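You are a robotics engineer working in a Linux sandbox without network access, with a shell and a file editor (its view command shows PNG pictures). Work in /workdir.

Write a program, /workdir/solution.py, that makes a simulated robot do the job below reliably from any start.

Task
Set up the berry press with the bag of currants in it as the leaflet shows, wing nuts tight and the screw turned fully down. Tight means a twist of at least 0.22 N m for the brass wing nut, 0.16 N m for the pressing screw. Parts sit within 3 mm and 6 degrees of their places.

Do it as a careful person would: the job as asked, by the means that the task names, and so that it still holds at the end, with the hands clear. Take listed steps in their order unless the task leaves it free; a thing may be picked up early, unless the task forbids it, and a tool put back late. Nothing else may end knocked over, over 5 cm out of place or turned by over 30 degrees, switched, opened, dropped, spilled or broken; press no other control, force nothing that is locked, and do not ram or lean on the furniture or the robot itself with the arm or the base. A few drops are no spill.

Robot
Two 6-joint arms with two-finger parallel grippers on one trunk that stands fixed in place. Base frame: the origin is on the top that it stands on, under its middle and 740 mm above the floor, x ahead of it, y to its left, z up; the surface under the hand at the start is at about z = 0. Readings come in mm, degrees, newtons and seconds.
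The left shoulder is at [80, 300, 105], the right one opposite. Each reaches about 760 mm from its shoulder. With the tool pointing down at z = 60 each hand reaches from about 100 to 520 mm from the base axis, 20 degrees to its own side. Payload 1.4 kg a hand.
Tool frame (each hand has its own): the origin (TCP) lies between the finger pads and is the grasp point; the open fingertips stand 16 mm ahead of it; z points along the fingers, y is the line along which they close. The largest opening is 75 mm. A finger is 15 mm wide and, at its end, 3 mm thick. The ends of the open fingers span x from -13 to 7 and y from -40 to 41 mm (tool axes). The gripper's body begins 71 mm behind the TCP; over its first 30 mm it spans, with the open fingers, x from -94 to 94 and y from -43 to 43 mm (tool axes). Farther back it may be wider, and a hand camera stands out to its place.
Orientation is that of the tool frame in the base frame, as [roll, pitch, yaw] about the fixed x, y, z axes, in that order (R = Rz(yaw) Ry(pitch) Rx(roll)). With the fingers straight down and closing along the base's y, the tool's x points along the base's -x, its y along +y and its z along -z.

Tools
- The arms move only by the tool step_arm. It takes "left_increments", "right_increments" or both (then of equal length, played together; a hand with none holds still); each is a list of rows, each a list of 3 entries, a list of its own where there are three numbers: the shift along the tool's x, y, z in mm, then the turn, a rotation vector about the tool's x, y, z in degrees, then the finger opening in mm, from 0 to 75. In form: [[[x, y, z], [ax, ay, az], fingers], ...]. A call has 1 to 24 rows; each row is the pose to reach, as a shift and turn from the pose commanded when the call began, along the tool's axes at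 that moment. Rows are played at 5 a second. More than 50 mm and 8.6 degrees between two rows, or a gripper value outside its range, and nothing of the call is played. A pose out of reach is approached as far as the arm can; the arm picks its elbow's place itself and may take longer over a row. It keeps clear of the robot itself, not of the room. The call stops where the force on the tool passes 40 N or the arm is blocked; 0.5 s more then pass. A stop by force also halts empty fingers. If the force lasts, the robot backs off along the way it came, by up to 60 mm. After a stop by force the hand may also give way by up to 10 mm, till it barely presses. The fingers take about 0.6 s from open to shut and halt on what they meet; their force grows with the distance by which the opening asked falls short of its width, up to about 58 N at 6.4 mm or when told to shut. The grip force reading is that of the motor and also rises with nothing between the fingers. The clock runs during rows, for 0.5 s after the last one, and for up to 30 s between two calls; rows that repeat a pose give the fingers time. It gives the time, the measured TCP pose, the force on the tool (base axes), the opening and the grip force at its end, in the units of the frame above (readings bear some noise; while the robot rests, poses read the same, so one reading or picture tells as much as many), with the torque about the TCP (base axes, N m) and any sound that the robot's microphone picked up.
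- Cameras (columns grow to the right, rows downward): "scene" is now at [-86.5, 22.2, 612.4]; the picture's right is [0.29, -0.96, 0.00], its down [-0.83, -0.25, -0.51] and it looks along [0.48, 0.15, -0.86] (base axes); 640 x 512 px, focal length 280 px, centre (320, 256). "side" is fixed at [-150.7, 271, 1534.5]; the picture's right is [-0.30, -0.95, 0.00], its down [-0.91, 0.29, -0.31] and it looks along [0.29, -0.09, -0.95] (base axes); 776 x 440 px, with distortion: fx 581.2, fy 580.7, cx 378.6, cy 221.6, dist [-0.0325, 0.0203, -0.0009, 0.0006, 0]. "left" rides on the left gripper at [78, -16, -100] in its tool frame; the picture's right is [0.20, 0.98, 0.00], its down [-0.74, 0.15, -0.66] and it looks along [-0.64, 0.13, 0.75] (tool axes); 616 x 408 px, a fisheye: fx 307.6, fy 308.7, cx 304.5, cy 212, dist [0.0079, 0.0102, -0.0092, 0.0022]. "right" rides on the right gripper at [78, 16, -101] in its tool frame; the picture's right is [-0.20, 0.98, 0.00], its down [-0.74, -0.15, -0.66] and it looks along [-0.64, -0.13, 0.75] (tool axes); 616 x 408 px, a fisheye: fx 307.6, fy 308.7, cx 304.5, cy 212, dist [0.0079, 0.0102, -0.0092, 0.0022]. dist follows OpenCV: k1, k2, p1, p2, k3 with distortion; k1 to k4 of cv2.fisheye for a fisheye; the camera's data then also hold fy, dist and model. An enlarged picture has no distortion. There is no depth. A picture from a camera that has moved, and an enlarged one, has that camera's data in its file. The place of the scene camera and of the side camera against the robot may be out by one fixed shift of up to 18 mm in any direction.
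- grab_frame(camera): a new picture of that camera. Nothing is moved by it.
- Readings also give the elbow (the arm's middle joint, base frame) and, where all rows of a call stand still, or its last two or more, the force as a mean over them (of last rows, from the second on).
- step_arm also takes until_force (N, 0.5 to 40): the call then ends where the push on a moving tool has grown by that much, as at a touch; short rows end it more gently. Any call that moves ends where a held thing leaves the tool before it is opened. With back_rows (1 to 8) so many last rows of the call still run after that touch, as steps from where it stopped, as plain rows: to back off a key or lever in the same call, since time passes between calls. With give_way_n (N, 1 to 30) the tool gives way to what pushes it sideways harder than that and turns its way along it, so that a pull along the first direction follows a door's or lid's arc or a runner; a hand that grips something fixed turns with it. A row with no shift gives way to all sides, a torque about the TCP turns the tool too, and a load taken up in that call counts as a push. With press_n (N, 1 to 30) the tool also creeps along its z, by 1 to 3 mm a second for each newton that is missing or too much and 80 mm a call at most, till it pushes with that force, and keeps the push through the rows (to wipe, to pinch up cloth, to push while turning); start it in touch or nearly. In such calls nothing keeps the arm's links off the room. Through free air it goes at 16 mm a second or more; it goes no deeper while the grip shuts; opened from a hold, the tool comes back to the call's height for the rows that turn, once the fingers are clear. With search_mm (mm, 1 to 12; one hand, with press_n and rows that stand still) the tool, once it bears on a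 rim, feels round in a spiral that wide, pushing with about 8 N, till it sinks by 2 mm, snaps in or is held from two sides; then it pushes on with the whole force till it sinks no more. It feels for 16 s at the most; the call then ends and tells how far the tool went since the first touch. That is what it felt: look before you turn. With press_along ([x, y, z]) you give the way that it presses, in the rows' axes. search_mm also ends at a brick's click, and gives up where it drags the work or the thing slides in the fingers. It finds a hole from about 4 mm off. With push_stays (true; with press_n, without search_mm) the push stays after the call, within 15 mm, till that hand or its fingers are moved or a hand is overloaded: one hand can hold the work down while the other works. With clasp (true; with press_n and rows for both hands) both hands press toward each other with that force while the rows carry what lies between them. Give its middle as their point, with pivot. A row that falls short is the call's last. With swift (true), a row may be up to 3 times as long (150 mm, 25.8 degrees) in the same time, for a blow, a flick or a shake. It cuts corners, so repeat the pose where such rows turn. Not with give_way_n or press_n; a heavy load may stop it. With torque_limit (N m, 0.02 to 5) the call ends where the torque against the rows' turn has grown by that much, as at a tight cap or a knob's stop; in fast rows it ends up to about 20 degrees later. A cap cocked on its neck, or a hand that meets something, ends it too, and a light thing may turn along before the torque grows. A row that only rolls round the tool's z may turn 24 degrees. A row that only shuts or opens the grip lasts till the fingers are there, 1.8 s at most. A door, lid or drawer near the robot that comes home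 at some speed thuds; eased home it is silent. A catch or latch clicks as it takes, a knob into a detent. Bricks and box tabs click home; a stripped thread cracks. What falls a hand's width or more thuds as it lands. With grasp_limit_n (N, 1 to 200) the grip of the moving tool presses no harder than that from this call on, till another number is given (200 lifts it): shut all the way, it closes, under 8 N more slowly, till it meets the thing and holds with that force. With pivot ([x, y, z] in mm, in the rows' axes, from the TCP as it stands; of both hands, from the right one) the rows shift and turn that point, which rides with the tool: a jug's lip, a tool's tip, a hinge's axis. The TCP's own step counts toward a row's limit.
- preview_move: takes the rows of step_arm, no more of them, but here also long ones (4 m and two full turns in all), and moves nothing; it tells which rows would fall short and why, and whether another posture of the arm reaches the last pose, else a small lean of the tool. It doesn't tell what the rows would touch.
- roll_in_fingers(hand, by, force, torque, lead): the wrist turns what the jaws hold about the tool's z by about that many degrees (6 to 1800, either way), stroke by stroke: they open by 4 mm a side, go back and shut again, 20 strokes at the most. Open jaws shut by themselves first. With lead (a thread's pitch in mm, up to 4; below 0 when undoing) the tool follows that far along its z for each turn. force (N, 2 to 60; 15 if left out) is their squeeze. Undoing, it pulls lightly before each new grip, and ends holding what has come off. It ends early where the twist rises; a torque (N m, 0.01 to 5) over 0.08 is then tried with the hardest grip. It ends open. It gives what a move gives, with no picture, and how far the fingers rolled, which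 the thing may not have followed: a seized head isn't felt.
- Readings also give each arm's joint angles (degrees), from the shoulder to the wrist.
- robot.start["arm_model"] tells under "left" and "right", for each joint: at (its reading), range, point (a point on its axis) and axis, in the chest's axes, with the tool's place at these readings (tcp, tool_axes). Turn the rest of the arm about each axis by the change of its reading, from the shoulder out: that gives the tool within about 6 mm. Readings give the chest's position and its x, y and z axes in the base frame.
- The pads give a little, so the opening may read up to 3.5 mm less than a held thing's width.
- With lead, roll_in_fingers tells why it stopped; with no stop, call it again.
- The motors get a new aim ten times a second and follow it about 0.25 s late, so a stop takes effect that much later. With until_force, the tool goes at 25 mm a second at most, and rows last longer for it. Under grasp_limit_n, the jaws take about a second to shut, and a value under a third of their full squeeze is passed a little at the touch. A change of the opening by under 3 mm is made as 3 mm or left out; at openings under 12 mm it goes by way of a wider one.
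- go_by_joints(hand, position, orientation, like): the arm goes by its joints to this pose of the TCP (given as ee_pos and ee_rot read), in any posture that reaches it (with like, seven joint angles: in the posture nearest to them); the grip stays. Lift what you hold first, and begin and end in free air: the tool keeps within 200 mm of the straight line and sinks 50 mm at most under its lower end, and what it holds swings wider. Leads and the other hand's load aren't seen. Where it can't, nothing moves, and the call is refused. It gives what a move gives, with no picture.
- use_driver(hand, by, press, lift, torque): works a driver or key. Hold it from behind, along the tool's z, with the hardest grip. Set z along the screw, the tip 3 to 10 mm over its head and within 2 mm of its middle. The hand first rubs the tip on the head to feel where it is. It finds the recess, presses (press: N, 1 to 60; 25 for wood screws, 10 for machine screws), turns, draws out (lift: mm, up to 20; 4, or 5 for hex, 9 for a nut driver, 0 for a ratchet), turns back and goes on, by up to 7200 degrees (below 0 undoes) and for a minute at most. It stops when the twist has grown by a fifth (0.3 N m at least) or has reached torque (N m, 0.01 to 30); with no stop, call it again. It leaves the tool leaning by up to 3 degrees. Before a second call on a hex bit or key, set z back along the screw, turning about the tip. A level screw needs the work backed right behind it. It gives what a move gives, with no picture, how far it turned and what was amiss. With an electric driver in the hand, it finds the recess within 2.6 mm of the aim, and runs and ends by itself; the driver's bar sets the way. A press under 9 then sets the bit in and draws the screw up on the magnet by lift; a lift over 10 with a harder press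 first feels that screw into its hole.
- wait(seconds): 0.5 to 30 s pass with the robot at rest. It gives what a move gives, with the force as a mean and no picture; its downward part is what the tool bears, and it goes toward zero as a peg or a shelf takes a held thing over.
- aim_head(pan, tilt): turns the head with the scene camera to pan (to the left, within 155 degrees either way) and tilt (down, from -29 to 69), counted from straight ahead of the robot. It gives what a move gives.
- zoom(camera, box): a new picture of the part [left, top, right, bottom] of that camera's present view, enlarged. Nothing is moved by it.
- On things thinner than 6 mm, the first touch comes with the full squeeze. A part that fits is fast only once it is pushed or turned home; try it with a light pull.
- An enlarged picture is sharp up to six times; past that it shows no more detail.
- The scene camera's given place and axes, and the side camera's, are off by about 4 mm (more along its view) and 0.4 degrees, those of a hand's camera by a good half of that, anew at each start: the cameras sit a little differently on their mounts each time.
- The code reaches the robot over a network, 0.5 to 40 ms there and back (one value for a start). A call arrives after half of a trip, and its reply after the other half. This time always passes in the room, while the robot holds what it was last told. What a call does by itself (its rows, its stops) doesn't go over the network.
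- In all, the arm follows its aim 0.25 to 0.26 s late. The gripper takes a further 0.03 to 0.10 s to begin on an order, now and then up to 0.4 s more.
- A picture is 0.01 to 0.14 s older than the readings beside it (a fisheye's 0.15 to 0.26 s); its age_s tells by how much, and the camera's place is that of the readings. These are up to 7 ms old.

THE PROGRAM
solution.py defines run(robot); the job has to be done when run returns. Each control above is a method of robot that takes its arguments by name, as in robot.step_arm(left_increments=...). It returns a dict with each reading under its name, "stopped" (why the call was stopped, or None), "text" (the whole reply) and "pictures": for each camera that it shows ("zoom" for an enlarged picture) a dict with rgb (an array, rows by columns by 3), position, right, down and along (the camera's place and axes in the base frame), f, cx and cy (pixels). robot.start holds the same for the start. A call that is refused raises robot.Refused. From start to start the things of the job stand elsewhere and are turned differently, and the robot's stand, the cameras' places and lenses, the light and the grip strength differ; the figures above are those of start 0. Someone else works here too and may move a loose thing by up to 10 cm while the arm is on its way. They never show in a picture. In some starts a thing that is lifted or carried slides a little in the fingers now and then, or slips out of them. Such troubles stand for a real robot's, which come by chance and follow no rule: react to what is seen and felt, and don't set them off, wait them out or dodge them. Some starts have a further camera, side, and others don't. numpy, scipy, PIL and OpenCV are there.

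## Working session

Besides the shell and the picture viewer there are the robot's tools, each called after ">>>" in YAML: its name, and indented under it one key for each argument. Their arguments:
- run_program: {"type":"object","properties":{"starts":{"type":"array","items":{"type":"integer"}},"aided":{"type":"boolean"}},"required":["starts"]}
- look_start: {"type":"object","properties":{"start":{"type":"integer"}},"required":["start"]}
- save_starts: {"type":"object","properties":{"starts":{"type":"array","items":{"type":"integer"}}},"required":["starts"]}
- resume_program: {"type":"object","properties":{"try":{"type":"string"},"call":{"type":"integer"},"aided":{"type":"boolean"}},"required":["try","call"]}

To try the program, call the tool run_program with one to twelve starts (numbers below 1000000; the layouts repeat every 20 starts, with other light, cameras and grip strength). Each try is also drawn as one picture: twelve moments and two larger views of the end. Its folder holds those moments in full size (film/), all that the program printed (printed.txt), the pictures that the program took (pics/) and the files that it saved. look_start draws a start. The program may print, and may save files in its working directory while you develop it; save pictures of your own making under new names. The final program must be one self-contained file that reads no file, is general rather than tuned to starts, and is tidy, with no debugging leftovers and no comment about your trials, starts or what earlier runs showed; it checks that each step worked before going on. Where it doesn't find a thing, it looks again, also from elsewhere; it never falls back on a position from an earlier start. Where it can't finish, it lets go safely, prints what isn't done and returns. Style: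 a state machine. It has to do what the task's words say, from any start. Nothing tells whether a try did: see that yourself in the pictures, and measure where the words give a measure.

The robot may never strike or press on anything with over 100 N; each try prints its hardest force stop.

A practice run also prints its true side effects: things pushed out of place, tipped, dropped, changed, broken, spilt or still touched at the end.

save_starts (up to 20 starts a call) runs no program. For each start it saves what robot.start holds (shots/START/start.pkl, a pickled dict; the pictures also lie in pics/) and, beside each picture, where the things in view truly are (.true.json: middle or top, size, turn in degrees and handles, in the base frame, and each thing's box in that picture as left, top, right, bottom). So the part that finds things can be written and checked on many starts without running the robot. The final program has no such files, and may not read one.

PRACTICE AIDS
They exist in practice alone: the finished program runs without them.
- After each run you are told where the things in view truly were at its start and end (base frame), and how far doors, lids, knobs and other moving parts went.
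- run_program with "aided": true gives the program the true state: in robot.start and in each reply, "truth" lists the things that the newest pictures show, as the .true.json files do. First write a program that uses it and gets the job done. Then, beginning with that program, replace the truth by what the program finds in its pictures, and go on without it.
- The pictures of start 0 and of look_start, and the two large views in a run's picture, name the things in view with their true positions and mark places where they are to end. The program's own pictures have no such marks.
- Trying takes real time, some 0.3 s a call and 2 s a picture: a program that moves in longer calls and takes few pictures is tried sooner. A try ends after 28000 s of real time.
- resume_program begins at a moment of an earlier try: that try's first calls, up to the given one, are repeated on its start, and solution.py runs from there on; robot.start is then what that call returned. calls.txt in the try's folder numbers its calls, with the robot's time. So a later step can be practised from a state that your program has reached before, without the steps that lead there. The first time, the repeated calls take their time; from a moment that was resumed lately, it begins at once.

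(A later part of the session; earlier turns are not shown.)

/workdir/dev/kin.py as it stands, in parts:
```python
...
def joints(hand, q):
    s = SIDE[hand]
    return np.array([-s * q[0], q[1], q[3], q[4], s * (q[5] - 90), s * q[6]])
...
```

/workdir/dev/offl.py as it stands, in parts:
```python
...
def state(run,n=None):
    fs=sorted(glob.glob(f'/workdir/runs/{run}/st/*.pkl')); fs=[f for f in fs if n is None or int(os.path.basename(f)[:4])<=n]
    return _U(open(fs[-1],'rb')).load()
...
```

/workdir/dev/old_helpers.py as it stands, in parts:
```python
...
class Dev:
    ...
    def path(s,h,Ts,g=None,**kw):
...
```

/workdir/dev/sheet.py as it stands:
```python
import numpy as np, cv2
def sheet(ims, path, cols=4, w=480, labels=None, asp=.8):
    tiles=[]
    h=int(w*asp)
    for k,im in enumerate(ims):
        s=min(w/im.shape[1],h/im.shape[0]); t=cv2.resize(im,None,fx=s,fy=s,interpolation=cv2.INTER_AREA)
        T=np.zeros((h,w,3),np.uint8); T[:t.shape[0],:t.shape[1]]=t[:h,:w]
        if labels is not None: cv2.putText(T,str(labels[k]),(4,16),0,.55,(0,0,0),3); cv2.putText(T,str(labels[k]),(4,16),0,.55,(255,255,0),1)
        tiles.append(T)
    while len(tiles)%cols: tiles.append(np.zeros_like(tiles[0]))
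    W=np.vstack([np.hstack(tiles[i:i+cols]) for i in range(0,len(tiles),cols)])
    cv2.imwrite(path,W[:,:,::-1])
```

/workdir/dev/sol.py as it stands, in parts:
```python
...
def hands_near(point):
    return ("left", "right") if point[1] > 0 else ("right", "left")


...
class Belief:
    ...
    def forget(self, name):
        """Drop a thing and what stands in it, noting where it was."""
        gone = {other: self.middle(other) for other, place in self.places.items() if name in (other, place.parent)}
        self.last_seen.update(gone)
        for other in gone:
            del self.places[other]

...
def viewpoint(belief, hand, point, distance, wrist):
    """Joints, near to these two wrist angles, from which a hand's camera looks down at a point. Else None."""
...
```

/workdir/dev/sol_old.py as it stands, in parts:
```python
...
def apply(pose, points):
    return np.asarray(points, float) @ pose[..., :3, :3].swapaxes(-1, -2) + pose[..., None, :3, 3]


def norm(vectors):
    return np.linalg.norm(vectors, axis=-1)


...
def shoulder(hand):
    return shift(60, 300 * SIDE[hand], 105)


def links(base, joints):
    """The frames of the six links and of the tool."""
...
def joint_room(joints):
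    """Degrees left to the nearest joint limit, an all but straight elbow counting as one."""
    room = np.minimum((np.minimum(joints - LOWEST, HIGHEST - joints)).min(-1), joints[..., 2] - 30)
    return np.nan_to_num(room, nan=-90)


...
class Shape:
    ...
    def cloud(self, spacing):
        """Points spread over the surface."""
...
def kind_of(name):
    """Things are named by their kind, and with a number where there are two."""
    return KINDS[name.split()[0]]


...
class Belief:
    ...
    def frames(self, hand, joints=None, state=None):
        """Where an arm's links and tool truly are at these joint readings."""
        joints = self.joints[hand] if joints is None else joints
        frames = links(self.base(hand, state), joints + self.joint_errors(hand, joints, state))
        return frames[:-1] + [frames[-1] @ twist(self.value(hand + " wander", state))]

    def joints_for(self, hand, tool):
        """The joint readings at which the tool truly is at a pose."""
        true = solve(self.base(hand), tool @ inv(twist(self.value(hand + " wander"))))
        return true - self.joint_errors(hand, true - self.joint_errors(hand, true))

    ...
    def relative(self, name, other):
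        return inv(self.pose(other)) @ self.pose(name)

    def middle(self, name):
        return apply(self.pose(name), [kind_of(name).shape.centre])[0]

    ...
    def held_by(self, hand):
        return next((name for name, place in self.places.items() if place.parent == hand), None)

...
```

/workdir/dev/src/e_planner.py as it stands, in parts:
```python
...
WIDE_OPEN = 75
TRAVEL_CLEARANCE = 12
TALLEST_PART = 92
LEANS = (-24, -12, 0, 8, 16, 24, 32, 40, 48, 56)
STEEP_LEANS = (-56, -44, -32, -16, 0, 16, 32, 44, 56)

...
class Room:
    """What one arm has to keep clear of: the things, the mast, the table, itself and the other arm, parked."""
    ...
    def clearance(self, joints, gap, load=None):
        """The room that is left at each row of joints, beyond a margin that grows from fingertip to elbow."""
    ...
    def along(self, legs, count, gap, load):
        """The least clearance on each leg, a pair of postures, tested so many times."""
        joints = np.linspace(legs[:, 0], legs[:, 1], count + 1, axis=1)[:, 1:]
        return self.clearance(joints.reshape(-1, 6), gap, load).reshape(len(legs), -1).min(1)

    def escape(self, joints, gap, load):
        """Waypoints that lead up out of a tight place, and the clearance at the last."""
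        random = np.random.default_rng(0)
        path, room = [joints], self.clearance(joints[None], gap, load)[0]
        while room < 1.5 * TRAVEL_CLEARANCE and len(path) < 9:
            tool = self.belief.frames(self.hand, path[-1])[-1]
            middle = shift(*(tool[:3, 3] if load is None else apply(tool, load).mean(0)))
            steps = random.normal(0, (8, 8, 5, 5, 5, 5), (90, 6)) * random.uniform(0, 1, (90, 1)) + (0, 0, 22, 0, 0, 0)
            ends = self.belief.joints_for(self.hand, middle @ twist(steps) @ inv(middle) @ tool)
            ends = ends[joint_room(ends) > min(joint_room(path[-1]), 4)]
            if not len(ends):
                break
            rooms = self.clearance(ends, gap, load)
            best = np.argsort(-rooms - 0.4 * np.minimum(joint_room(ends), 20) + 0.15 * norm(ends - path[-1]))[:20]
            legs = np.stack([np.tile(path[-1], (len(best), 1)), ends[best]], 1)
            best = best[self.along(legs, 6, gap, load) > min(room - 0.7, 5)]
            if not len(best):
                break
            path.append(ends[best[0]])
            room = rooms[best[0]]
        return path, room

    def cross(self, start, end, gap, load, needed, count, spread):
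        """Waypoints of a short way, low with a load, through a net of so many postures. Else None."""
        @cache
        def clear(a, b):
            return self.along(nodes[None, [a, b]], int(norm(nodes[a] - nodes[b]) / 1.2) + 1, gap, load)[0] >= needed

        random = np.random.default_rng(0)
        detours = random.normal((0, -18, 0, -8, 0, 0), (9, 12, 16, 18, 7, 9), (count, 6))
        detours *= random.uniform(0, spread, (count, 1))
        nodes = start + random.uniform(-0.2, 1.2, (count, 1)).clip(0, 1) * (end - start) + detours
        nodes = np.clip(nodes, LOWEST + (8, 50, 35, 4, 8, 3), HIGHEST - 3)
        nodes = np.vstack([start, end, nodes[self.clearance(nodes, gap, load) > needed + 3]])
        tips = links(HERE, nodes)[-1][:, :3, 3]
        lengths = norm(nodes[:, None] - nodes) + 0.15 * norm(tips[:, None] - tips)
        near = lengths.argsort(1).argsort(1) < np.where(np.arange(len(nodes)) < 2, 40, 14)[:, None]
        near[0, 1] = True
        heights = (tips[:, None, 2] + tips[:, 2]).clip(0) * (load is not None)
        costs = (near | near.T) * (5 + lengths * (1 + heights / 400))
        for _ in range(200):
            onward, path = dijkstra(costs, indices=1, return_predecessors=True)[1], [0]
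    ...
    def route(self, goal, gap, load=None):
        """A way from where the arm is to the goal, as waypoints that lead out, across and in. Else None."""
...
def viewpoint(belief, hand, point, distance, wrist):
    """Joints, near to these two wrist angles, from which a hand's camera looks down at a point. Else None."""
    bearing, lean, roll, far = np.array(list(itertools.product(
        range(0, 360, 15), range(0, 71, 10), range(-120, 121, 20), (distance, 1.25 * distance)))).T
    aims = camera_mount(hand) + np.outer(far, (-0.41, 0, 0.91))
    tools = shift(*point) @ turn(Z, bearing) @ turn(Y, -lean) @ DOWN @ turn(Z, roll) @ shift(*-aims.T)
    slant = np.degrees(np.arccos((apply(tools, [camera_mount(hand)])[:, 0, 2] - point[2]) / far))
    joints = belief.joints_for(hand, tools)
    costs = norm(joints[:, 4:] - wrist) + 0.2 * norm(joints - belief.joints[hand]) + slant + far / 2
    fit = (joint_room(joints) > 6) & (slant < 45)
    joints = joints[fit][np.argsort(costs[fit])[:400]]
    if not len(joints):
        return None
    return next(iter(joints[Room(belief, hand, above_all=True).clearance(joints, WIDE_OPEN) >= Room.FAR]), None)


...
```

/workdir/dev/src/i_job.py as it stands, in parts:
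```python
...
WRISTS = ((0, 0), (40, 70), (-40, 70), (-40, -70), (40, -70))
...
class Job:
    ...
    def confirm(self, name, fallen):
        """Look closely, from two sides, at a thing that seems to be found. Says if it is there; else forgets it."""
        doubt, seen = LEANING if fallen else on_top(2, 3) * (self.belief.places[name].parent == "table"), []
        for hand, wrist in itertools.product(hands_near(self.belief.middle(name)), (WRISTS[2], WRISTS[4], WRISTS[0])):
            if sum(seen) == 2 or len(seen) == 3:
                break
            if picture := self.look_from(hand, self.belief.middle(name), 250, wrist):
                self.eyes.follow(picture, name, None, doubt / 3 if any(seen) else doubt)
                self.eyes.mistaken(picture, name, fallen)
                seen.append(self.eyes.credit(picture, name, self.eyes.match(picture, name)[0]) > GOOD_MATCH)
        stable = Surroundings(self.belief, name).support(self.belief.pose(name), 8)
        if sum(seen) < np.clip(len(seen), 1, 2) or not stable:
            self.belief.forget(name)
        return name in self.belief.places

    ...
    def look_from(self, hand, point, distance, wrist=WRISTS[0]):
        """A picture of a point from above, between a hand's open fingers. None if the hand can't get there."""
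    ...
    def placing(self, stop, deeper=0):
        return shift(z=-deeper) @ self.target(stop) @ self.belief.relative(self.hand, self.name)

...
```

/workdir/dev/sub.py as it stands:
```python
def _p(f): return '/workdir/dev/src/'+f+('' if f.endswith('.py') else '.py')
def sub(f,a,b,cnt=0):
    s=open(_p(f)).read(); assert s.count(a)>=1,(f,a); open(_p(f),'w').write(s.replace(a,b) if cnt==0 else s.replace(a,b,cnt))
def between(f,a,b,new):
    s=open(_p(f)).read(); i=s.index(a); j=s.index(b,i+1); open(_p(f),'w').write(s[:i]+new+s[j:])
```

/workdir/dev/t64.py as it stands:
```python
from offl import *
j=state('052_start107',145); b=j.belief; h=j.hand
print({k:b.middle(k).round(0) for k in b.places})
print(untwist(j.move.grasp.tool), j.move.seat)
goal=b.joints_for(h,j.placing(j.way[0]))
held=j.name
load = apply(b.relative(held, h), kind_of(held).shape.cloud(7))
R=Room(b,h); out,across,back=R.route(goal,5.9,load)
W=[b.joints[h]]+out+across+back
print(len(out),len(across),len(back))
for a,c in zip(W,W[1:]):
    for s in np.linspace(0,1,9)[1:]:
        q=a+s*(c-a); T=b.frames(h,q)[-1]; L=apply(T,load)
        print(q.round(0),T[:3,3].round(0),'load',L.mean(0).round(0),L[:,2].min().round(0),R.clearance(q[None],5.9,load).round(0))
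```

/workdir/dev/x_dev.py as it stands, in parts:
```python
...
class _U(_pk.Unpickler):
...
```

```bash
cd /workdir/dev; export OMP_NUM_THREADS=1; cp sol.py sol_old.py; ls /workdir/runs | tail -40 | tr '\n' ' '; ls /workdir/runs/052_start107/st | head -30 | tr '\n' ' '; cat x_dev.py | head -80; grep -n "\.along(\|\.cross(\|\.route(\|\.escape(" src/*.py
```

```text
041_start77 041_start79 041_start80 041_start81 042_start77 043_start82 043_start83 043_start84 043_start85 043_start86 043_start87 044_start86 045_start88 045_start89 045_start90 045_start91 045_start92 045_start93 046_start91 047_start94 047_start95 047_start96 047_start97 047_start98 047_start99 048_start91 049_start91 050_start100 050_start101 050_start102 050_start103 050_start104 050_start105 051_start101 052_start106 052_start107 052_start108 052_start109 052_start110 052_start111 0003_10.80_survey.pkl 0027_20.50_calibrate.pkl 0051_77.80_sweep.pkl 0068_117.50_plan.pkl 0070_122.60_grasp.pkl 0077_129.20_carry.pkl 0079_134.30_fit.pkl 0085_139.60_release.pkl 0087_142.20_check.pkl 0088_142.20_plan.pkl 0090_152.10_grasp.pkl 0097_158.40_carry.pkl 0100_166.60_fit.pkl 0108_172.00_release.pkl 0110_174.70_check.pkl 0111_174.70_plan.pkl 0113_177.80_grasp.pkl 0120_184.60_carry.pkl 0121_186.90_recover.pkl 0122_188.40_hunt.pkl 0132_226.80_audit.pkl 0134_230.00_plan.pkl 0136_244.50_approach.pkl 0138_248.50_grasp.pkl 0145_256.00_carry.pkl 0146_261.90_recover.pkl 0149_264.20_set_aside.pkl 0150_271.50_recover.pkl 0151_273.00_hunt.pkl 0165_321.10_audit.pkl # ======================= development hooks
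import pickle as _pk, time as _tm, glob as _gl, os as _os, sys as _sys, types as _ty, traceback as _tb, json as _js
np.set_printoptions(precision=1,suppress=True,linewidth=200)
_CFG=_js.load(open('/workdir/dev/cfg.json'))
_LOG=open('log.txt','w',buffering=1); _S={'n':0,'t':0.,'pic':0}
def log(*a): print(f"[{_S['n']} {_S['t']:.0f}]",*a,file=_LOG)
def _f(v): return ' '.join(f'{x:.1f}' for x in v)
class _Proxy:
    def __init__(s,r): s._r=r; s.start=r.start; s.Refused=r.Refused
    def __getattr__(s,k):
        def call(**a):
            if k=='step_arm' and _S.get('drop') is not None:
                key=[x for x in a if x.endswith('increments')][0]; rows=a[key]
                if _S['drop']>=len(rows): _S['drop']-=len(rows)
                else:
                    n=_S.pop('drop'); rows=(rows+[rows[-1]]*3)[:n+3]; rows=[[r[0],r[1],(_S['open'] if i>=n else 0.)] for i,r in enumerate(rows)][:24]
                    s._r.step_arm(**{key:rows}); r=s._r.step_arm(**{key:[[[0,0,0],[0,0,0],_S['open']]]*2+[[[0,0,0],[0,0,0],0.]]*4}); _S['n']+=2; _S['t']=r['time']
                    r['stopped']='forced: held thing left'; log('  > FORCED DROP @',_f(r[key.split('_')[0]+'_ee_pos']),'gap',r[key.split('_')[0]+'_finger_gap']); return r
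            r=getattr(s._r,k)(**a); _S['n']+=1
            _S['t']=r.get('time',_S['t'])
            if r.get('truth'): _S['truth']=r['truth']
            if k not in('grab_frame','zoom','aim_head'):
                h=a.get('hand') or ('left' if 'left_increments' in a else 'right'); rows=a.get(h+'_increments')
                opt=' '.join(f'{x}={np.round(y,2) if not isinstance(y,str) else y}' for x,y in a.items() if not x.endswith('increments'))
                extra=[l for l in r['text'].split('\n') if l and not l.startswith(('left_','right_','time','chest','head','left joints allow','right joints allow'))]
                log('  >',k,h[0],(f'{len(rows)}r {_f(rows[-1][0])} | {_f(rows[-1][1])} g{rows[-1][2]:.0f}' if rows else ''),opt or '','@',_f(r[h+'_ee_pos']),'F',_f(r[h+'_ft_force']),'M',' '.join(f'{x:.2f}' for x in r[h+'_moment']),'gap',r[h+'_finger_gap'],r[h+'_grasp_force'],(r['stopped'] or '')[:130],' / '.join(l for l in extra if not l.startswith(('stopped in','stops so far')))[:300])
            return r
        return call
def _draw(eyes,pic,name,tag):
    b=eyes.belief; im=pic.rgb.copy()
    if name in b.places:
        T=inv(b.eye(pic))@b.pose(name); f=Fit(pic,kind_of(name).shape,T,np.zeros((6,6)),eyes.cover(pic,[name]))
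        for u,v in f.trace(T)[1].round().astype(int): im[v,u]=(0,255,255)
    _os.makedirs('ov',exist_ok=True); cv2.imwrite(f"ov/{_S['n']:04d}_{name.replace(' ','')}_{tag}.jpg",im[:,:,::-1],[1,92])
_m0,_ab0,_id0=Eyes.match,Eyes.absorb,Eyes.identify
def _match(s,p,n):
    r=_m0(s,p,n); _S['m']=r; return r
def _absorb(s,*m): _S['m']=m; return _ab0(s,*m)
def _seer(f0):
    def _measure(s,p,n,*a,**k):
        ok=f0(s,p,n,*a,**k); f,pose=_S['m'][:2]; b=s.belief; par=b.places[n].parent
        c=shift(*kind_of(n).shape.centre)
        log('    see',p.camera[0],n,'OK' if ok else 'NO',f'q{f.quality:.2f} v{f.in_view:.2f} inn {_f(untwist(inv(pose@c)@f.pose@c))}' if f else '',f'| on {par} {_f(b.value(n))}',f"| press {_f(untwist(b.relative(n,'press')))}" if 'press' in b.places and n!='press' and norm(b.relative(n,'press')[:2,3])<125 else f'| at {_f(b.pose(n)[:3,3])}')
        if _CFG.get('draw') and (n not in('press',) or not ok or _CFG['draw']>1): _draw(s,p,n,'ok' if ok else 'no')
        return ok
    return _measure
def _identify(s,n,v):
    _id0(s,n,v); log('    identify',n,(f"q{_S['m'][0].quality:.2f} " if _S['m'][0] else '')+_f(s.belief.middle(n)) if n in s.belief.places else 'NO')
_sift0,_disc0,_tint0=Eyes.sift,Eyes.discover,Eyes.tints
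def _sift(s,n,g):
    r=_sift0(s,n,g)
    if _S.get('disc') and g: log('      sift',' | '.join(f"{x.score:.2f}{'L' if x.leaning else ''} q{x.quality:.2f} t{tilt_of(x.pose):.0f} {' '.join(f'{v:.0f}' for v in apply(x.pose,[kind_of(n).shape.centre])[0])}" for x in sorted(g,key=lambda x:-x.score-x.quality)[:4]))
    return r
def _discover(s,n,p,pt):
    _S['disc']=1; t=_tm.time()
    if _CFG.get('keepd',1):
        _os.makedirs('kp',exist_ok=True)
        q=Picture.__new__(Picture); q.__dict__.update({k:x for k,x in p.__dict__.items() if k not in('image','edges','light','colours')})
        with open(f"kp/d{_S['n']:04d}.pkl",'wb') as f: _P(f).dump((s.belief,dict(s.rig.gap),q,n,pt))
    ok=_disc0(s,n,p,pt); _S['disc']=0; log('    discover',p.camera[0],n,_f(pt),f"FOUND {_f(s.belief.middle(n))} tilt {tilt_of(s.belief.pose(n)):.0f}" if ok else 'NO',f'{_tm.time()-t:.0f}s'); _draw(s,p,n,'disc'); return ok
def _tint(s,p,n,pose=None):
    t=_tint0(s,p,n,pose)
    if pose is None or not _sys._getframe(2).f_code.co_name=='sift': log("      tint",n,*(f"{x:.2f}" for x in t))
    return t
Eyes.sift,Eyes.discover,Eyes.tints=_sift,_discover,_tint
_ho0=Belief.hand_on
def _hand_on(s,name,parent,*a):
    _ho0(s,name,parent,*a); _S.pop('drop',None); j=_S['job']; dropped=j.__dict__.setdefault('dropped',set())
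    if parent in SIDE and j.way is not CORRECTION and j.title not in dropped and _CFG.get('drops'):
        rg=np.random.default_rng([_S['start'],len(j.done),_CFG.get('seed',0)]); dropped.add(j.title)
        if rg.random()<_CFG['drops'].get(j.kind,0): _S['drop']=int(rg.integers(*_CFG.get('droprows',(3,30)))); _S['open']=float(min(j.move.grasp.width+22,75))
Belief.hand_on=_hand_on
if _CFG.get('noturn'):
    def _skip(s): s.done[s.title]=s.name; return s.plan
    Job.prepare_nut=Job.prepare_screw=_skip
Eyes.match,Eyes.absorb,Eyes.identify,Eyes.measure,Eyes.follow=_match,_absorb,_identify,_seer(Eyes.measure),_seer(Eyes.follow)
class _P(_pk.Pickler):
    def persistent_id(s,o):
        if isinstance(o,_Proxy): return 'robot'
        if isinstance(o,type) and globals().get(o.__name__) is o and o.__module__==__name__: return 'c:'+o.__name__
src/b_shapes.py:33:    inward = (np.cross(b - a, c - a) * shell.equations[:, :3]).sum(1) < 0
src/b_shapes.py:54:        normals = np.cross(b - a, c - a)
src/c_vision.py:95:        near = np.flatnonzero(~result & (norm(np.cross(rays, apply(pose, [shape.centre]))) < shape.radius))
src/c_vision.py:103:            [rays[near] @ np.cross(u, v).T.astype(np.float32) <= 0 for u, v in ((a, b), (b, c), (c, a))]))
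src/c_vision.py:128:    across = np.cross(rays, end - start)
src/e_planner.py:197:            best = best[self.along(legs, 6, gap, load) > min(room - 0.7, 5)]
src/e_planner.py:208:            return self.along(nodes[None, [a, b]], int(norm(nodes[a] - nodes[b]) / 1.2) + 1, gap, load)[0] >= needed
src/e_planner.py:240:        out, first = self.escape(self.belief.joints[self.hand], gap, load)
src/e_planner.py:241:        back, last = self.escape(goal, gap, load)
src/e_planner.py:243:            if across := self.cross(out[-1], back[-1], gap, load, min(first - 1, last - 1, wanted), count, spread):
src/e_planner.py:423:                rows = rows[room.along(joints[rows][:, leg], count, 0, None) > 1] if len(rows) else rows
src/f_rig.py:73:        route = joint_room(joints) > 0 and Room(self.belief, hand, above_all=above_all).route(joints, gap, load)
src/g_eyes.py:20:    lever[:3, 3:] = np.radians(np.cross(np.eye(3), shape.centre))
src/i_job.py:524:        return self.rig.reply[self.hand + "_moment"][2] + np.cross(lever, self.rig.force(self.hand))[2]
```

```bash
cd /workdir/dev; export OMP_NUM_THREADS=1; cat > e70.py <<'E'
from sub import *
sub('e_planner.py','''    def cross(self, start, end, gap, load, needed, count, spread):
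        """Waypoints of a short way, low with a load, through a net of so many postures. Else None."""
        @cache
        def clear(a, b):
            return self.along(nodes[None, [a, b]], int(norm(nodes[a] - nodes[b]) / 1.2) + 1, gap, load)[0] >= needed

        random = np.random.default_rng(0)
''','''    def cross(self, start, end, gap, load, count, spread, wanted, easing):
        """Waypoints of a short way, low with a load, through a net of so many postures. Else None.

        Where an end has less clearance than is wanted, the way has to gain so many mm for each degree from there.
        """
        def spare(joints):
            needed = (at_ends - 1 + easing * norm(joints[:, None] - [start, end])).min(1)
            return self.clearance(joints, gap, load) - np.minimum(needed, wanted)

        @cache
        def clear(a, b):
            return spare(np.linspace(nodes[a], nodes[b], int(norm(nodes[a] - nodes[b]) / 1.2) + 2)[1:]).min() >= 0

        at_ends, random = self.clearance(np.array([start, end]), gap, load), np.random.default_rng(0)
''')
sub('e_planner.py','nodes[self.clearance(nodes, gap, load) > needed + 3]','nodes[spare(nodes) > 3]')
sub('e_planner.py','''        out, first = self.escape(self.belief.joints[self.hand], gap, load)
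        back, last = self.escape(goal, gap, load)
        for count, spread, wanted in zip((0, 250, 1000, 1200), (0, 1.5, 3, 3), (TRAVEL_CLEARANCE,) * 3 + (5,)):
            if across := self.cross(out[-1], back[-1], gap, load, min(first - 1, last - 1, wanted), count, spread):
''','''        out, back = self.escape(self.belief.joints[self.hand], gap, load), self.escape(goal, gap, load)
        for effort in ROUTE_EFFORTS:
            if across := self.cross(out[-1], back[-1], gap, load, *effort):
''')
sub('e_planner.py','''"""Waypoints that lead up out of a tight place, and the clearance at the last."""''','''"""Waypoints that lead up out of a tight place."""''')
sub('e_planner.py','        return path, room\n','        return path\n')
sub('e_planner.py','TRAVEL_CLEARANCE = 12\n','''TRAVEL_CLEARANCE = 12
ROUTE_EFFORTS = ((0, 0, TRAVEL_CLEARANCE, 0.8), (250, 1.5, TRAVEL_CLEARANCE, 0.8), (1000, 3, TRAVEL_CLEARANCE, 0.5),
                 (1200, 3, 5, 0.3))
''')
sub('i_job.py','''        for hand, wrist in itertools.product(hands_near(self.belief.middle(name)), (WRISTS[2], WRISTS[4], WRISTS[0])):
            if sum(seen) == 2 or len(seen) == 3:
                break
            if picture := self.look_from(hand, self.belief.middle(name), 250, wrist):
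''','''        hands, wrists = hands_near(self.belief.middle(name)), (WRISTS[2], WRISTS[4], WRISTS[0])
        for distance, hand, wrist in itertools.product((250, 190, 330), hands, wrists):
            if sum(seen) == 2 or len(seen) == 3:
                break
            if picture := self.look_from(hand, self.belief.middle(name), distance, wrist):
''')
E
python3 e70.py; python3 build.py x_dev.py; python3 t64.py; cat > t65.py <<'E'
from offl import *
import sol_old,sys
runs=sorted(glob.glob('/workdir/runs/0[345]*_start*'))
runs=[r for r in runs if int(os.path.basename(r)[:3])>=int(sys.argv[1]) and int(os.path.basename(r)[:3])<=int(sys.argv[2])]
n=0
for r in runs:
    for f in sorted(glob.glob(r+'/st/*_carry.pkl')):
        try: j=_U(open(f,'rb')).load()
        except Exception as e: continue
        b=j.belief; h=j.hand; held=b.held_by(h)
        if not held: continue
        goal=b.joints_for(h,j.placing(j.way[0]))
        if not joint_room(goal)>0: continue
        load = apply(b.relative(held, h), kind_of(held).shape.cloud(7)); gap=j.rig.gap[h]
        R=Room(b,h); O=sol_old.Room.__new__(sol_old.Room); O.__dict__.update(R.__dict__)
        o,first=O.escape(b.joints[h],gap,load); k,last=O.escape(goal,gap,load); n+=1
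        if min(first,last)>=13: continue
        res=[]
        for X in (O,R):
            t=time.time(); rt=X.route(goal,gap,load); t=time.time()-t
            if not rt: res.append(f'NONE {t:.1f}s'); continue
            W=np.array([o[-1]]+rt[1]); Q=np.vstack([np.linspace(a,c,30) for a,c in zip(W,W[1:])]); c=R.clearance(Q,gap,load)
            far=norm(Q[:,None]-[o[-1],k[-1]]).min(1)>20
            res.append(f'legs {len(rt[1])} len {norm(np.diff(W,axis=0)).sum():.0f} min {c.min():.0f} far {c[far].min(initial=99):.0f} {t:.1f}s')
        print(os.path.basename(r),os.path.basename(f)[:4],held,f'first {first:.0f} last {last:.0f} | old',res[0],'| new',res[1],flush=True)
print(n)
E
timeout 550 python3 t65.py 45 52
```

```text
{'foot left': array([ 60., 300.,  -0.]), 'foot right': array([  60., -300.,   -0.]), 'leaflet': array([ 687., -271.,  132.]), 'basin': array([683., 227.,  43.]), 'press': array([ 336., -248.,   89.]), 'holder': array([ 304., -641.,   20.]), 'pin 1': array([ 262., -663.,   47.]), 'pin 2': array([ 271., -608.,   47.]), 'half 2': array([ 351., -221.,   81.]), 'bag': array([479., 192.,  36.]), 'disc': array([ 199., -390.,   14.]), 'yoke': array([ 498., -669.,    9.]), 'nut 1': array([ 378., -463.,   11.]), 'nut 2': array([ 550., -372.,   11.]), 'grid': array([ 351., -248.,   37.]), 'screw': array([  97., -613.,   10.]), 'half 1': array([ 184., -256.,   56.])}
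[  0.69  57.33  97.13  13.07 123.45  -6.95] [[  0.87  -0.5    0.   346.71]
 [  0.5    0.87   0.    36.55]
 [  0.     0.     1.     0.  ]
 [  0.     0.     0.     1.  ]]
1 5 0
[-43.  -4. 129.  78.  29. -45.] [ 227. -312.   98.] load [ 185. -257.   52.] 22.0 [-22.]
[-44.  -5. 129.  78.  29. -45.] [ 226. -312.  102.] load [ 185. -256.   55.] 24.0 [-22.]
[-44.  -6. 129.  79.  30. -45.] [ 225. -311.  105.] load [ 185. -256.   57.] 26.0 [-21.]
[-45.  -7. 129.  79.  30. -44.] [ 224. -311.  108.] load [ 185. -255.   60.] 29.0 [-20.]
[-46.  -8. 130.  80.  31. -44.] [ 223. -310.  111.] load [ 185. -254.   62.] 31.0 [-19.]
[-46. -10. 130.  80.  31. -44.] [ 222. -310.  114.] load [ 185. -254.   64.] 33.0 [-18.]
[-47. -11. 130.  80.  32. -44.] [ 220. -309.  117.] load [ 185. -253.   67.] 35.0 [-17.]
[-47. -12. 130.  81.  32. -43.] [ 219. -309.  120.] load [ 185. -252.   69.] 37.0 [-16.]
[-48. -12. 130.  80.  32. -44.] [ 222. -313.  121.] load [ 190. -256.   69.] 38.0 [-16.]
[-48. -12. 129.  80.  32. -44.] [ 225. -316.  123.] load [ 194. -261.   69.] 38.0 [-16.]
[-48. -13. 128.  79.  32. -44.] [ 228. -320.  125.] load [ 198. -265.   70.] 38.0 [-14.]
[-48. -13. 128.  79.  32. -44.] [ 231. -324.  126.] load [ 202. -270.   70.] 38.0 [-13.]
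[-49. -13. 127.  78.  32. -45.] [ 234. -328.  128.] load [ 206. -274.   71.] 38.0 [-11.]
[-49. -13. 126.  78.  32. -45.] [ 236. -332.  131.] load [ 210. -279.   72.] 39.0 [-9.]
[-49. -14. 126.  78.  32. -45.] [ 239. -335.  133.] load [ 214. -283.   73.] 39.0 [-6.]
[-49. -14. 125.  77.  32. -46.] [ 242. -339.  135.] load [ 218. -288.   74.] 40.0 [-3.]
[-49. -17. 124.  76.  33. -43.] [ 245. -340.  146.] load [ 223. -294.   80.] 41.0 [-1.]
[-48. -20. 123.  75.  33. -41.] [ 247. -340.  157.] load [ 229. -300.   86.] 43.0 [-2.]
[-47. -23. 122.  75.  34. -39.] [ 249. -339.  169.] load [ 235. -306.   94.] 46.0 [1.]
[-47. -26. 121.  74.  34. -36.] [ 250. -338.  181.] load [ 241. -311.  102.] 51.0 [3.]
[-46. -29. 120.  73.  35. -34.] [ 250. -336.  193.] load [ 246. -316.  113.] 57.0 [8.]
[-45. -32. 119.  72.  35. -31.] [ 250. -334.  206.] load [ 251. -320.  124.] 64.0 [14.]
[-45. -35. 118.  71.  36. -29.] [ 249. -330.  219.] load [ 256. -323.  136.] 73.0 [23.]
[-44. -38. 117.  70.  36. -27.] [ 247. -326.  233.] load [ 260. -326.  150.] 84.0 [25.]
[-39. -36. 113.  70.  33. -28.] [ 256. -324.  244.] load [ 268. -327.  162.] 95.0 [25.]
[-34. -34. 109.  69.  30. -29.] [ 266. -321.  256.] load [ 279. -327.  174.] 107.0 [25.]
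[-29. -32. 105.  69.  27. -31.] [ 277. -317.  269.] load [ 290. -326.  187.] 120.0 [25.]
[-24. -30. 101.  68.  23. -32.] [ 288. -310.  282.] load [ 303. -322.  200.] 133.0 [22.]
[-20. -28.  97.  68.  20. -33.] [ 299. -303.  295.] load [ 316. -317.  215.] 147.0 [19.]
[-15. -26.  93.  67.  17. -35.] [ 311. -293.  309.] load [ 330. -309.  229.] 161.0 [20.]
[-10. -24.  89.  67.  14. -36.] [ 321. -282.  323.] load [ 343. -300.  244.] 176.0 [25.]
[ -5. -22.  86.  66.  10. -37.] [ 332. -268.  337.] load [ 356. -288.  260.] 191.0 [25.]
[ -2. -20.  87.  62.   8. -38.] [ 349. -258.  331.] load [ 375. -278.  255.] 185.0 [23.]
[  2. -18.  89.  58.   6. -39.] [ 366. -246.  325.] load [ 394. -267.  249.] 179.0 [25.]
[  5. -17.  90.  54.   3. -40.] [ 381. -232.  318.] load [ 411. -253.  243.] 172.0 [25.]
[  8. -15.  92.  50.   1. -41.] [ 396. -217.  311.] load [ 427. -238.  236.] 166.0 [25.]
[ 12. -14.  93.  46.  -1. -42.] [ 408. -199.  303.] load [ 441. -220.  230.] 159.0 [25.]
[ 15. -12.  95.  42.  -4. -43.] [ 419. -180.  296.] load [ 453. -201.  223.] 151.0 [25.]
[ 19. -11.  96.  38.  -6. -44.] [ 428. -160.  288.] load [ 464. -181.  216.] 144.0 [25.]
[ 22.  -9.  97.  33.  -8. -45.] [ 435. -139.  280.] load [ 473. -159.  208.] 136.0 [25.]
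[ 28.  -6.  98.  32. -12. -44.] [ 433. -108.  260.] load [ 472. -131.  190.] 120.0 [25.]
[ 33.  -3.  98.  30. -16. -42.] [428. -77. 240.] load [ 468. -102.  171.] 104.0 [25.]
[ 39.   0.  99.  29. -20. -41.] [419. -46. 220.] load [460. -74. 153.] 88.0 [25.]
[ 44.   3.  99.  27. -24. -40.] [406. -16. 200.] load [449. -46. 136.] 74.0 [25.]
[ 50.   6.  99.  26. -27. -38.] [389.  13. 180.] load [435. -19. 118.] 60.0 [25.]
[ 55.   9. 100.  24. -31. -37.] [369.  40. 161.] load [418.   7. 102.] 48.0 [25.]
[ 61.  12. 100.  23. -35. -36.] [346.  65. 141.] load [398.  31.  86.] 36.0 [25.]
[ 66.  15. 100.  21. -39. -34.] [319.  87. 122.] load [376.  53.  71.] 25.0 [24.]
0
```

```bash
cd /workdir/dev; export OMP_NUM_THREADS=1; sed -i 's/^import sol_old,sys/import sol_old,sys; from offl import _U/' t65.py; (timeout 560 python3 t65.py 45 52 > o1.txt 2>&1 &) ; timeout 560 python3 t65.py 30 44 > o2.txt 2>&1; sleep 5; cat o1.txt o2.txt
```

```text
045_start93 0299 disc first -0 last 25 | old legs 2 len 56 min -2 far 3 0.5s | new legs 3 len 59 min -2 far 16 0.5s
052_start107 0145 half 1 first -16 last 24 | old legs 3 len 163 min -17 far -17 2.1s | new legs 5 len 211 min -16 far 4 3.3s
292
030_start33 0273 disc first 1 last 25 | old legs 4 len 68 min 1 far 1 0.6s | new legs 4 len 68 min -0 far 12 0.6s
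038_start53 0470 disc first -1 last 25 | old legs 2 len 58 min -2 far 5 0.6s | new legs 4 len 66 min -1 far 12 0.5s
040_start73 0343 disc first 4 last 25 | old legs 3 len 64 min 2 far 6 0.7s | new legs 4 len 70 min 3 far 14 0.7s
716
```

```bash
cd /workdir/dev; export OMP_NUM_THREADS=1; cat > t66.py <<'E'
from offl import *
import sol_old
j=state('052_start107',151); b=j.belief; h='right'
print({k:b.middle(k).round(0) for k in b.places}, b.joints[h], j.rig.asked_gap)
b.forget(j.name); c=b.last_seen[j.name]*(1,1,0); print(c)
goal=viewpoint(b,h,c,330,WRISTS[0]); print(goal, b.frames(h,goal)[-1][:3,3], links(shoulder(h),goal)[-1][:3,3])
R=Room(b,h,above_all=True); O=sol_old.Room.__new__(sol_old.Room); O.__dict__.update(R.__dict__)
out,across,back=O.route(goal,0,None)
W=[b.joints[h]]+out+across+back
print(len(out),len(across),len(back))
for a,c in zip(W,W[1:]):
    for s in np.linspace(0,1,9)[1:]:
        q=a+s*(c-a); T=b.frames(h,q)[-1]
        print(q.round(0),T[:3,3].round(0),links(shoulder(h),q)[-1][:3,3].round(0),R.clearance(q[None],0,None).round(0),R.clearance(q[None],75,None).round(0))
E
python3 t66.py; W=200 ./lg 052_start107 152 170; ls /workdir/runs/052_start107/pics | awk -F_ '$1>=140 && $1<=160' | grep png
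```

```text
{'foot left': array([ 60., 300.,  -0.]), 'foot right': array([  60., -300.,   -0.]), 'leaflet': array([ 687., -271.,  132.]), 'basin': array([683., 227.,  43.]), 'press': array([ 336., -248.,   89.]), 'holder': array([ 304., -641.,   20.]), 'pin 1': array([ 262., -663.,   47.]), 'pin 2': array([ 271., -608.,   47.]), 'half 2': array([ 351., -221.,   81.]), 'bag': array([479., 192.,  36.]), 'disc': array([ 199., -390.,   14.]), 'yoke': array([ 498., -669.,    9.]), 'nut 1': array([ 378., -463.,   11.]), 'nut 2': array([ 550., -372.,   11.]), 'grid': array([ 351., -248.,   37.]), 'screw': array([  97., -613.,   10.]), 'half 1': array([452., -76., 167.])} [ 33.1   -5.38 102.84  26.35   0.32 -16.06] {'left': 75, 'right': 0}
[452.4  -75.68   0.  ]
[26.43  5.83 88.37 67.1   0.63  1.95] [ 354.44 -150.71  168.62] [ 356.19 -152.41  167.79]
0 1 2
[ 32.  -5. 101.  31.   1. -13.] [400. -72. 224.] [405. -73. 222.] [25.] [25.]
[ 30.  -4.  99.  36.   1. -10.] [398. -86. 220.] [402. -87. 218.] [25.] [25.]
[29. -3. 97. 41.  2. -7.] [ 395. -100.  217.] [ 398. -101.  215.] [25.] [25.]
[28. -3. 95. 46.  2. -4.] [ 390. -115.  214.] [ 394. -116.  212.] [25.] [25.]
[26. -2. 93. 51.  3. -1.] [ 385. -129.  212.] [ 388. -130.  210.] [25.] [25.]
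[25. -2. 91. 56.  3.  2.] [ 378. -143.  212.] [ 381. -144.  210.] [25.] [25.]
[23. -1. 89. 61.  3.  5.] [ 371. -156.  212.] [ 374. -158.  210.] [23.] [25.]
[22. -0. 87. 66.  4.  8.] [ 363. -170.  212.] [ 365. -171.  211.] [25.] [19.]
[22.  1. 86. 67.  4.  7.] [ 363. -168.  210.] [ 365. -170.  208.] [22.] [18.]
[23.  1. 86. 67.  4.  7.] [ 363. -166.  207.] [ 365. -168.  206.] [19.] [17.]
[23.  2. 85. 68.  4.  7.] [ 363. -165.  205.] [ 365. -166.  203.] [17.] [16.]
[23.  3. 85. 68.  3.  7.] [ 363. -163.  202.] [ 365. -165.  201.] [14.] [16.]
[23.  4. 84. 69.  3.  6.] [ 363. -161.  200.] [ 365. -163.  198.] [11.] [16.]
[24.  5. 84. 70.  3.  6.] [ 363. -160.  197.] [ 365. -161.  196.] [9.] [16.]
[24.  6. 83. 70.  3.  6.] [ 363. -158.  194.] [ 365. -160.  193.] [6.] [17.]
[24.  6. 83. 71.  3.  6.] [ 363. -157.  192.] [ 365. -158.  191.] [5.] [18.]
[25.  6. 83. 70.  3.  5.] [ 362. -156.  189.] [ 364. -157.  188.] [3.] [19.]
[25.  6. 84. 70.  2.  5.] [ 361. -155.  186.] [ 363. -157.  185.] [1.] [20.]
[25.  6. 85. 69.  2.  4.] [ 360. -154.  183.] [ 362. -156.  182.] [-1.] [21.]
[25.  6. 85. 69.  2.  4.] [ 359. -153.  180.] [ 361. -155.  179.] [-3.] [22.]
[26.  6. 86. 68.  1.  3.] [ 358. -153.  177.] [ 360. -154.  176.] [-3.] [23.]
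[26.  6. 87. 68.  1.  3.] [ 357. -152.  174.] [ 358. -154.  174.] [-4.] [24.]
[26.  6. 88. 68.  1.  2.] [ 356. -151.  172.] [ 357. -153.  171.] [-5.] [25.]
[26.  6. 88. 67.  1.  2.] [ 354. -151.  169.] [ 356. -152.  168.] [-5.] [25.]
[152 276] >r 11r 82.8 -76.8 -45.0 | 8.4 36.7 -11.7 g0 @ 364.4 -153.8 170.7 F 4.4 -1.0 5.7 M 0.01 0.14 0.02 gap 0.0 43.2 
[153 277] >r 1r 0.0 0.0 -0.0 g75 @ 381.4 -183.3 178.9 F 8.5 -13.6 14.1 M 0.44 0.39 0.20 gap 72.9 0.1 
[154 277] sift 0.36L q0.49 t90 430 -89 35 | 0.36 q0.36 t90 430 -89 35 | 0.33 q0.36 t90 454 -81 35 | 0.33L q0.35 t90 454 -81 35
[154 277] sift 0.35L q0.53 t77 431 -86 44 | 0.37L q0.51 t90 433 -82 36 | 0.39L q0.39 t90 426 -89 35 | 0.35L q0.40 t90 426 -85 35
[154 277] discover r half 1 452.4 -75.7 0.0 NO 11s
[155 293] >r 24r 614.7 -299.3 -181.4 | 59.5 5.7 114.1 g75 @ -61.0 -720.9 141.3 F 0.6 5.1 -2.3 M 0.05 -0.04 -0.01 gap 74.6 0.0 
[156 294] >r 5r 22.1 -179.7 0.0 | 13.0 -1.0 18.6 g75 @ -233.4 -669.3 165.9 F -0.5 -0.2 0.5 M 0.05 0.00 -0.01 gap 74.6 0.2 
[159 296] sift 0.48L q0.59 t90 430 -85 35 | 0.47L q0.59 t90 421 -84 45 | 0.48 q0.50 t90 430 -85 35 | 0.42L q0.49 t90 458 -89 35
[159 296] sift 0.50L q0.66 t77 427 -96 42 | 0.54L q0.60 t90 434 -85 35 | 0.53L q0.57 t103 427 -80 42 | 0.47L q0.60 t90 441 -88 36
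[159 296] discover s half 1 452.4 -75.7 0.0 FOUND 438.3 -85.3 32.7 tilt 90 11s
[160 312] >r 24r 520.6 326.7 -540.2 | 44.8 80.4 154.2 g75 @ 465.8 -248.5 217.4 F 2.1 1.7 1.2 M 0.08 0.01 0.03 gap 74.6 0.1 
[161 314] >r 6r -134.3 117.5 -36.0 | -6.0 -9.2 -27.7 g75 @ 397.1 -92.7 158.3 F -1.2 -2.8 0.5 M -0.02 -0.07 0.02 gap 74.6 0.1 
[162 314] see r half 1 OK q0.62 v0.93 inn -2.7 -0.8 0.3 0.1 -0.1 -0.6 | at 448.9 -129.1 60.3
[162 314] tint half 1 0.77
[163 320] >r 24r 55.4 54.3 -36.6 | -62.9 -8.6 164.5 g75 @ 342.5 -153.4 178.4 F 2.7 -0.2 1.4 M -0.05 0.04 0.02 gap 74.6 0.1 
[164 321] >r 1r -0.0 0.0 0.0 g75 @ 342.5 -153.5 178.3 F 3.0 0.2 0.8 M -0.04 -0.02 0.02 gap 74.6 0.0 
[165 321] see r half 1 OK q0.59 v0.91 inn -1.1 1.2 -1.7 -0.1 -0.5 0.4 | at 449.0 -130.1 60.7
[165 321] tint half 1 0.79
[165 321] == audit | right half half 1 wall 453
[166 324] >r 5r -45.7 -81.3 -105.8 | 5.4 -18.1 -14.5 g75 @ 272.0 -271.2 204.1 F 1.2 -0.9 -0.8 M 0.01 -0.03 -0.02 gap 74.6 0.0 
[167 324] see r half 2 OK q0.64 v0.94 inn -0.5 0.9 -0.7 -0.2 -0.3 0.3 | press 0.7 -0.5 35.9 -0.2 -0.1 90.2
[167 324] == plan | right half half 1 wall 456
[168 334] >r 20r -42.7 -577.9 -284.4 | 50.8 -49.5 59.8 g75 @ -216.6 -693.1 181.3 F -3.9 -3.9 1.8 M 0.04 -0.05 0.02 gap 74.6 0.0 
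[168 334] == approach | right half half 1 left lean -24 w6.4 cost 7.3 final False wall 469
[169 340] >l 24r 642.0 -362.5 -448.7 | 122.5 1.0 103.0 g22 @ 528.3 261.8 113.1 F 3.5 1.4 0.1 M 0.02 0.10 0.05 gap 22.8 0.1 
[170 342] >l 8r 11.5 -308.6 51.5 | 41.5 -4.6 24.7 g22 @ 377.5 -12.4 100.2 F 3.7 -1.5 -0.8 M 0.04 0.03 0.03 gap 22.8 0.1 
143_right.png
148_right.png
154_left.png
157_left.png
159_left.png
```

```bash
cd /workdir/dev; export OMP_NUM_THREADS=1; cat > e71.py <<'E'
from sub import *
sub('e_planner.py','''    return next(iter(joints[Room(belief, hand, above_all=True).clearance(joints, WIDE_OPEN) >= Room.FAR]), None)
''','''    room = Room(belief, hand, above_all=True)
    return next(iter(joints[np.minimum(room.clearance(joints, WIDE_OPEN), room.clearance(joints, 0)) >= Room.FAR]), None)
''')
E
python3 e71.py; sed -n 286,304p src/i_job.py; grep -n "asked_gap\|\.grip(" src/*.py; awk 'length>120' src/*.py; cat ck.py
```

```text
        parent = self.belief.places[self.name].parent
        if parent != "table":
            seen = self.eyes.measure(picture, parent, on_top(doubt, doubt) * (parent == "holder"))
            return self.eyes.measure(picture, self.name) or (seen and parent == "press")
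        return self.eyes.follow(picture, self.name, on_top(doubt, doubt), LEANING)

    def approach(self):
        self.rig.asked_gap[self.hand] = self.move.grasp.opening
        self.rig.go(self.hand, self.belief.joints_for(self.hand, self.grasping(HOVER)))
        picture = self.rig.picture(self.hand)
        if not self.look_at_pick(3, picture):
            return self.hunt
        if self.belief.places[self.name].parent == "table" and self.eyes.mistaken(picture, self.name):
            raise Trouble(f"the {self.kind} is turned otherwise than it seemed")
        return self.grasp

    def grasp(self):
        hand, grasp = self.hand, self.move.grasp
        self.rig.glide(hand, self.grasping(18), 40)
src/f_rig.py:14:        self.asked_gap = dict.fromkeys(SIDE, WIDE_OPEN)
src/f_rig.py:45:            rows = [[step[:3], step[3:], float(self.asked_gap[hand])] for step in steps]
src/f_rig.py:72:        gap = self.gap[hand] if held else self.asked_gap[hand]
src/f_rig.py:129:        self.asked_gap[hand] = gap
src/i_job.py:159:        if self.rig.asked_gap[hand] < WIDE_OPEN:
src/i_job.py:160:            self.rig.grip(hand, WIDE_OPEN)
src/i_job.py:268:        self.rig.asked_gap[hand] = 0
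src/i_job.py:293:        self.rig.asked_gap[self.hand] = self.move.grasp.opening
src/i_job.py:315:        gap = self.rig.grip(hand, 0, 3, grasp_limit_n=kind_of(self.name).squeeze)
src/i_job.py:422:        self.rig.grip(hand, grasp.opening)
src/i_job.py:530:        self.rig.grip(self.hand, gap, grasp_limit_n=10)
src/i_job.py:568:        self.rig.grip(hand, 0, grasp_limit_n=60)
src/i_job.py:575:        self.rig.grip(hand, NUT_OPENING)
src/i_job.py:671:            self.rig.grip(hand, min(self.rig.gap[hand] + 20, WIDE_OPEN))
src/i_job.py:702:            self.rig.grip(self.hand, WIDE_OPEN)
    return next(iter(joints[np.minimum(room.clearance(joints, WIDE_OPEN), room.clearance(joints, 0)) >= Room.FAR]), None)
# summary of troubles from logs
import sys,glob,re
for f in sorted(glob.glob(f'/workdir/runs/{sys.argv[1]}_start*/log.txt')):
    L=open(f).read().split('\n'); print(f.split('/')[-2], *[re.sub(r'\s+',' ',l)[:110] for l in L if 'Trouble' in l or 'Traceback' in l or re.search('== (hunt|shove|set_aside)',l)],sep='\n   ')
```

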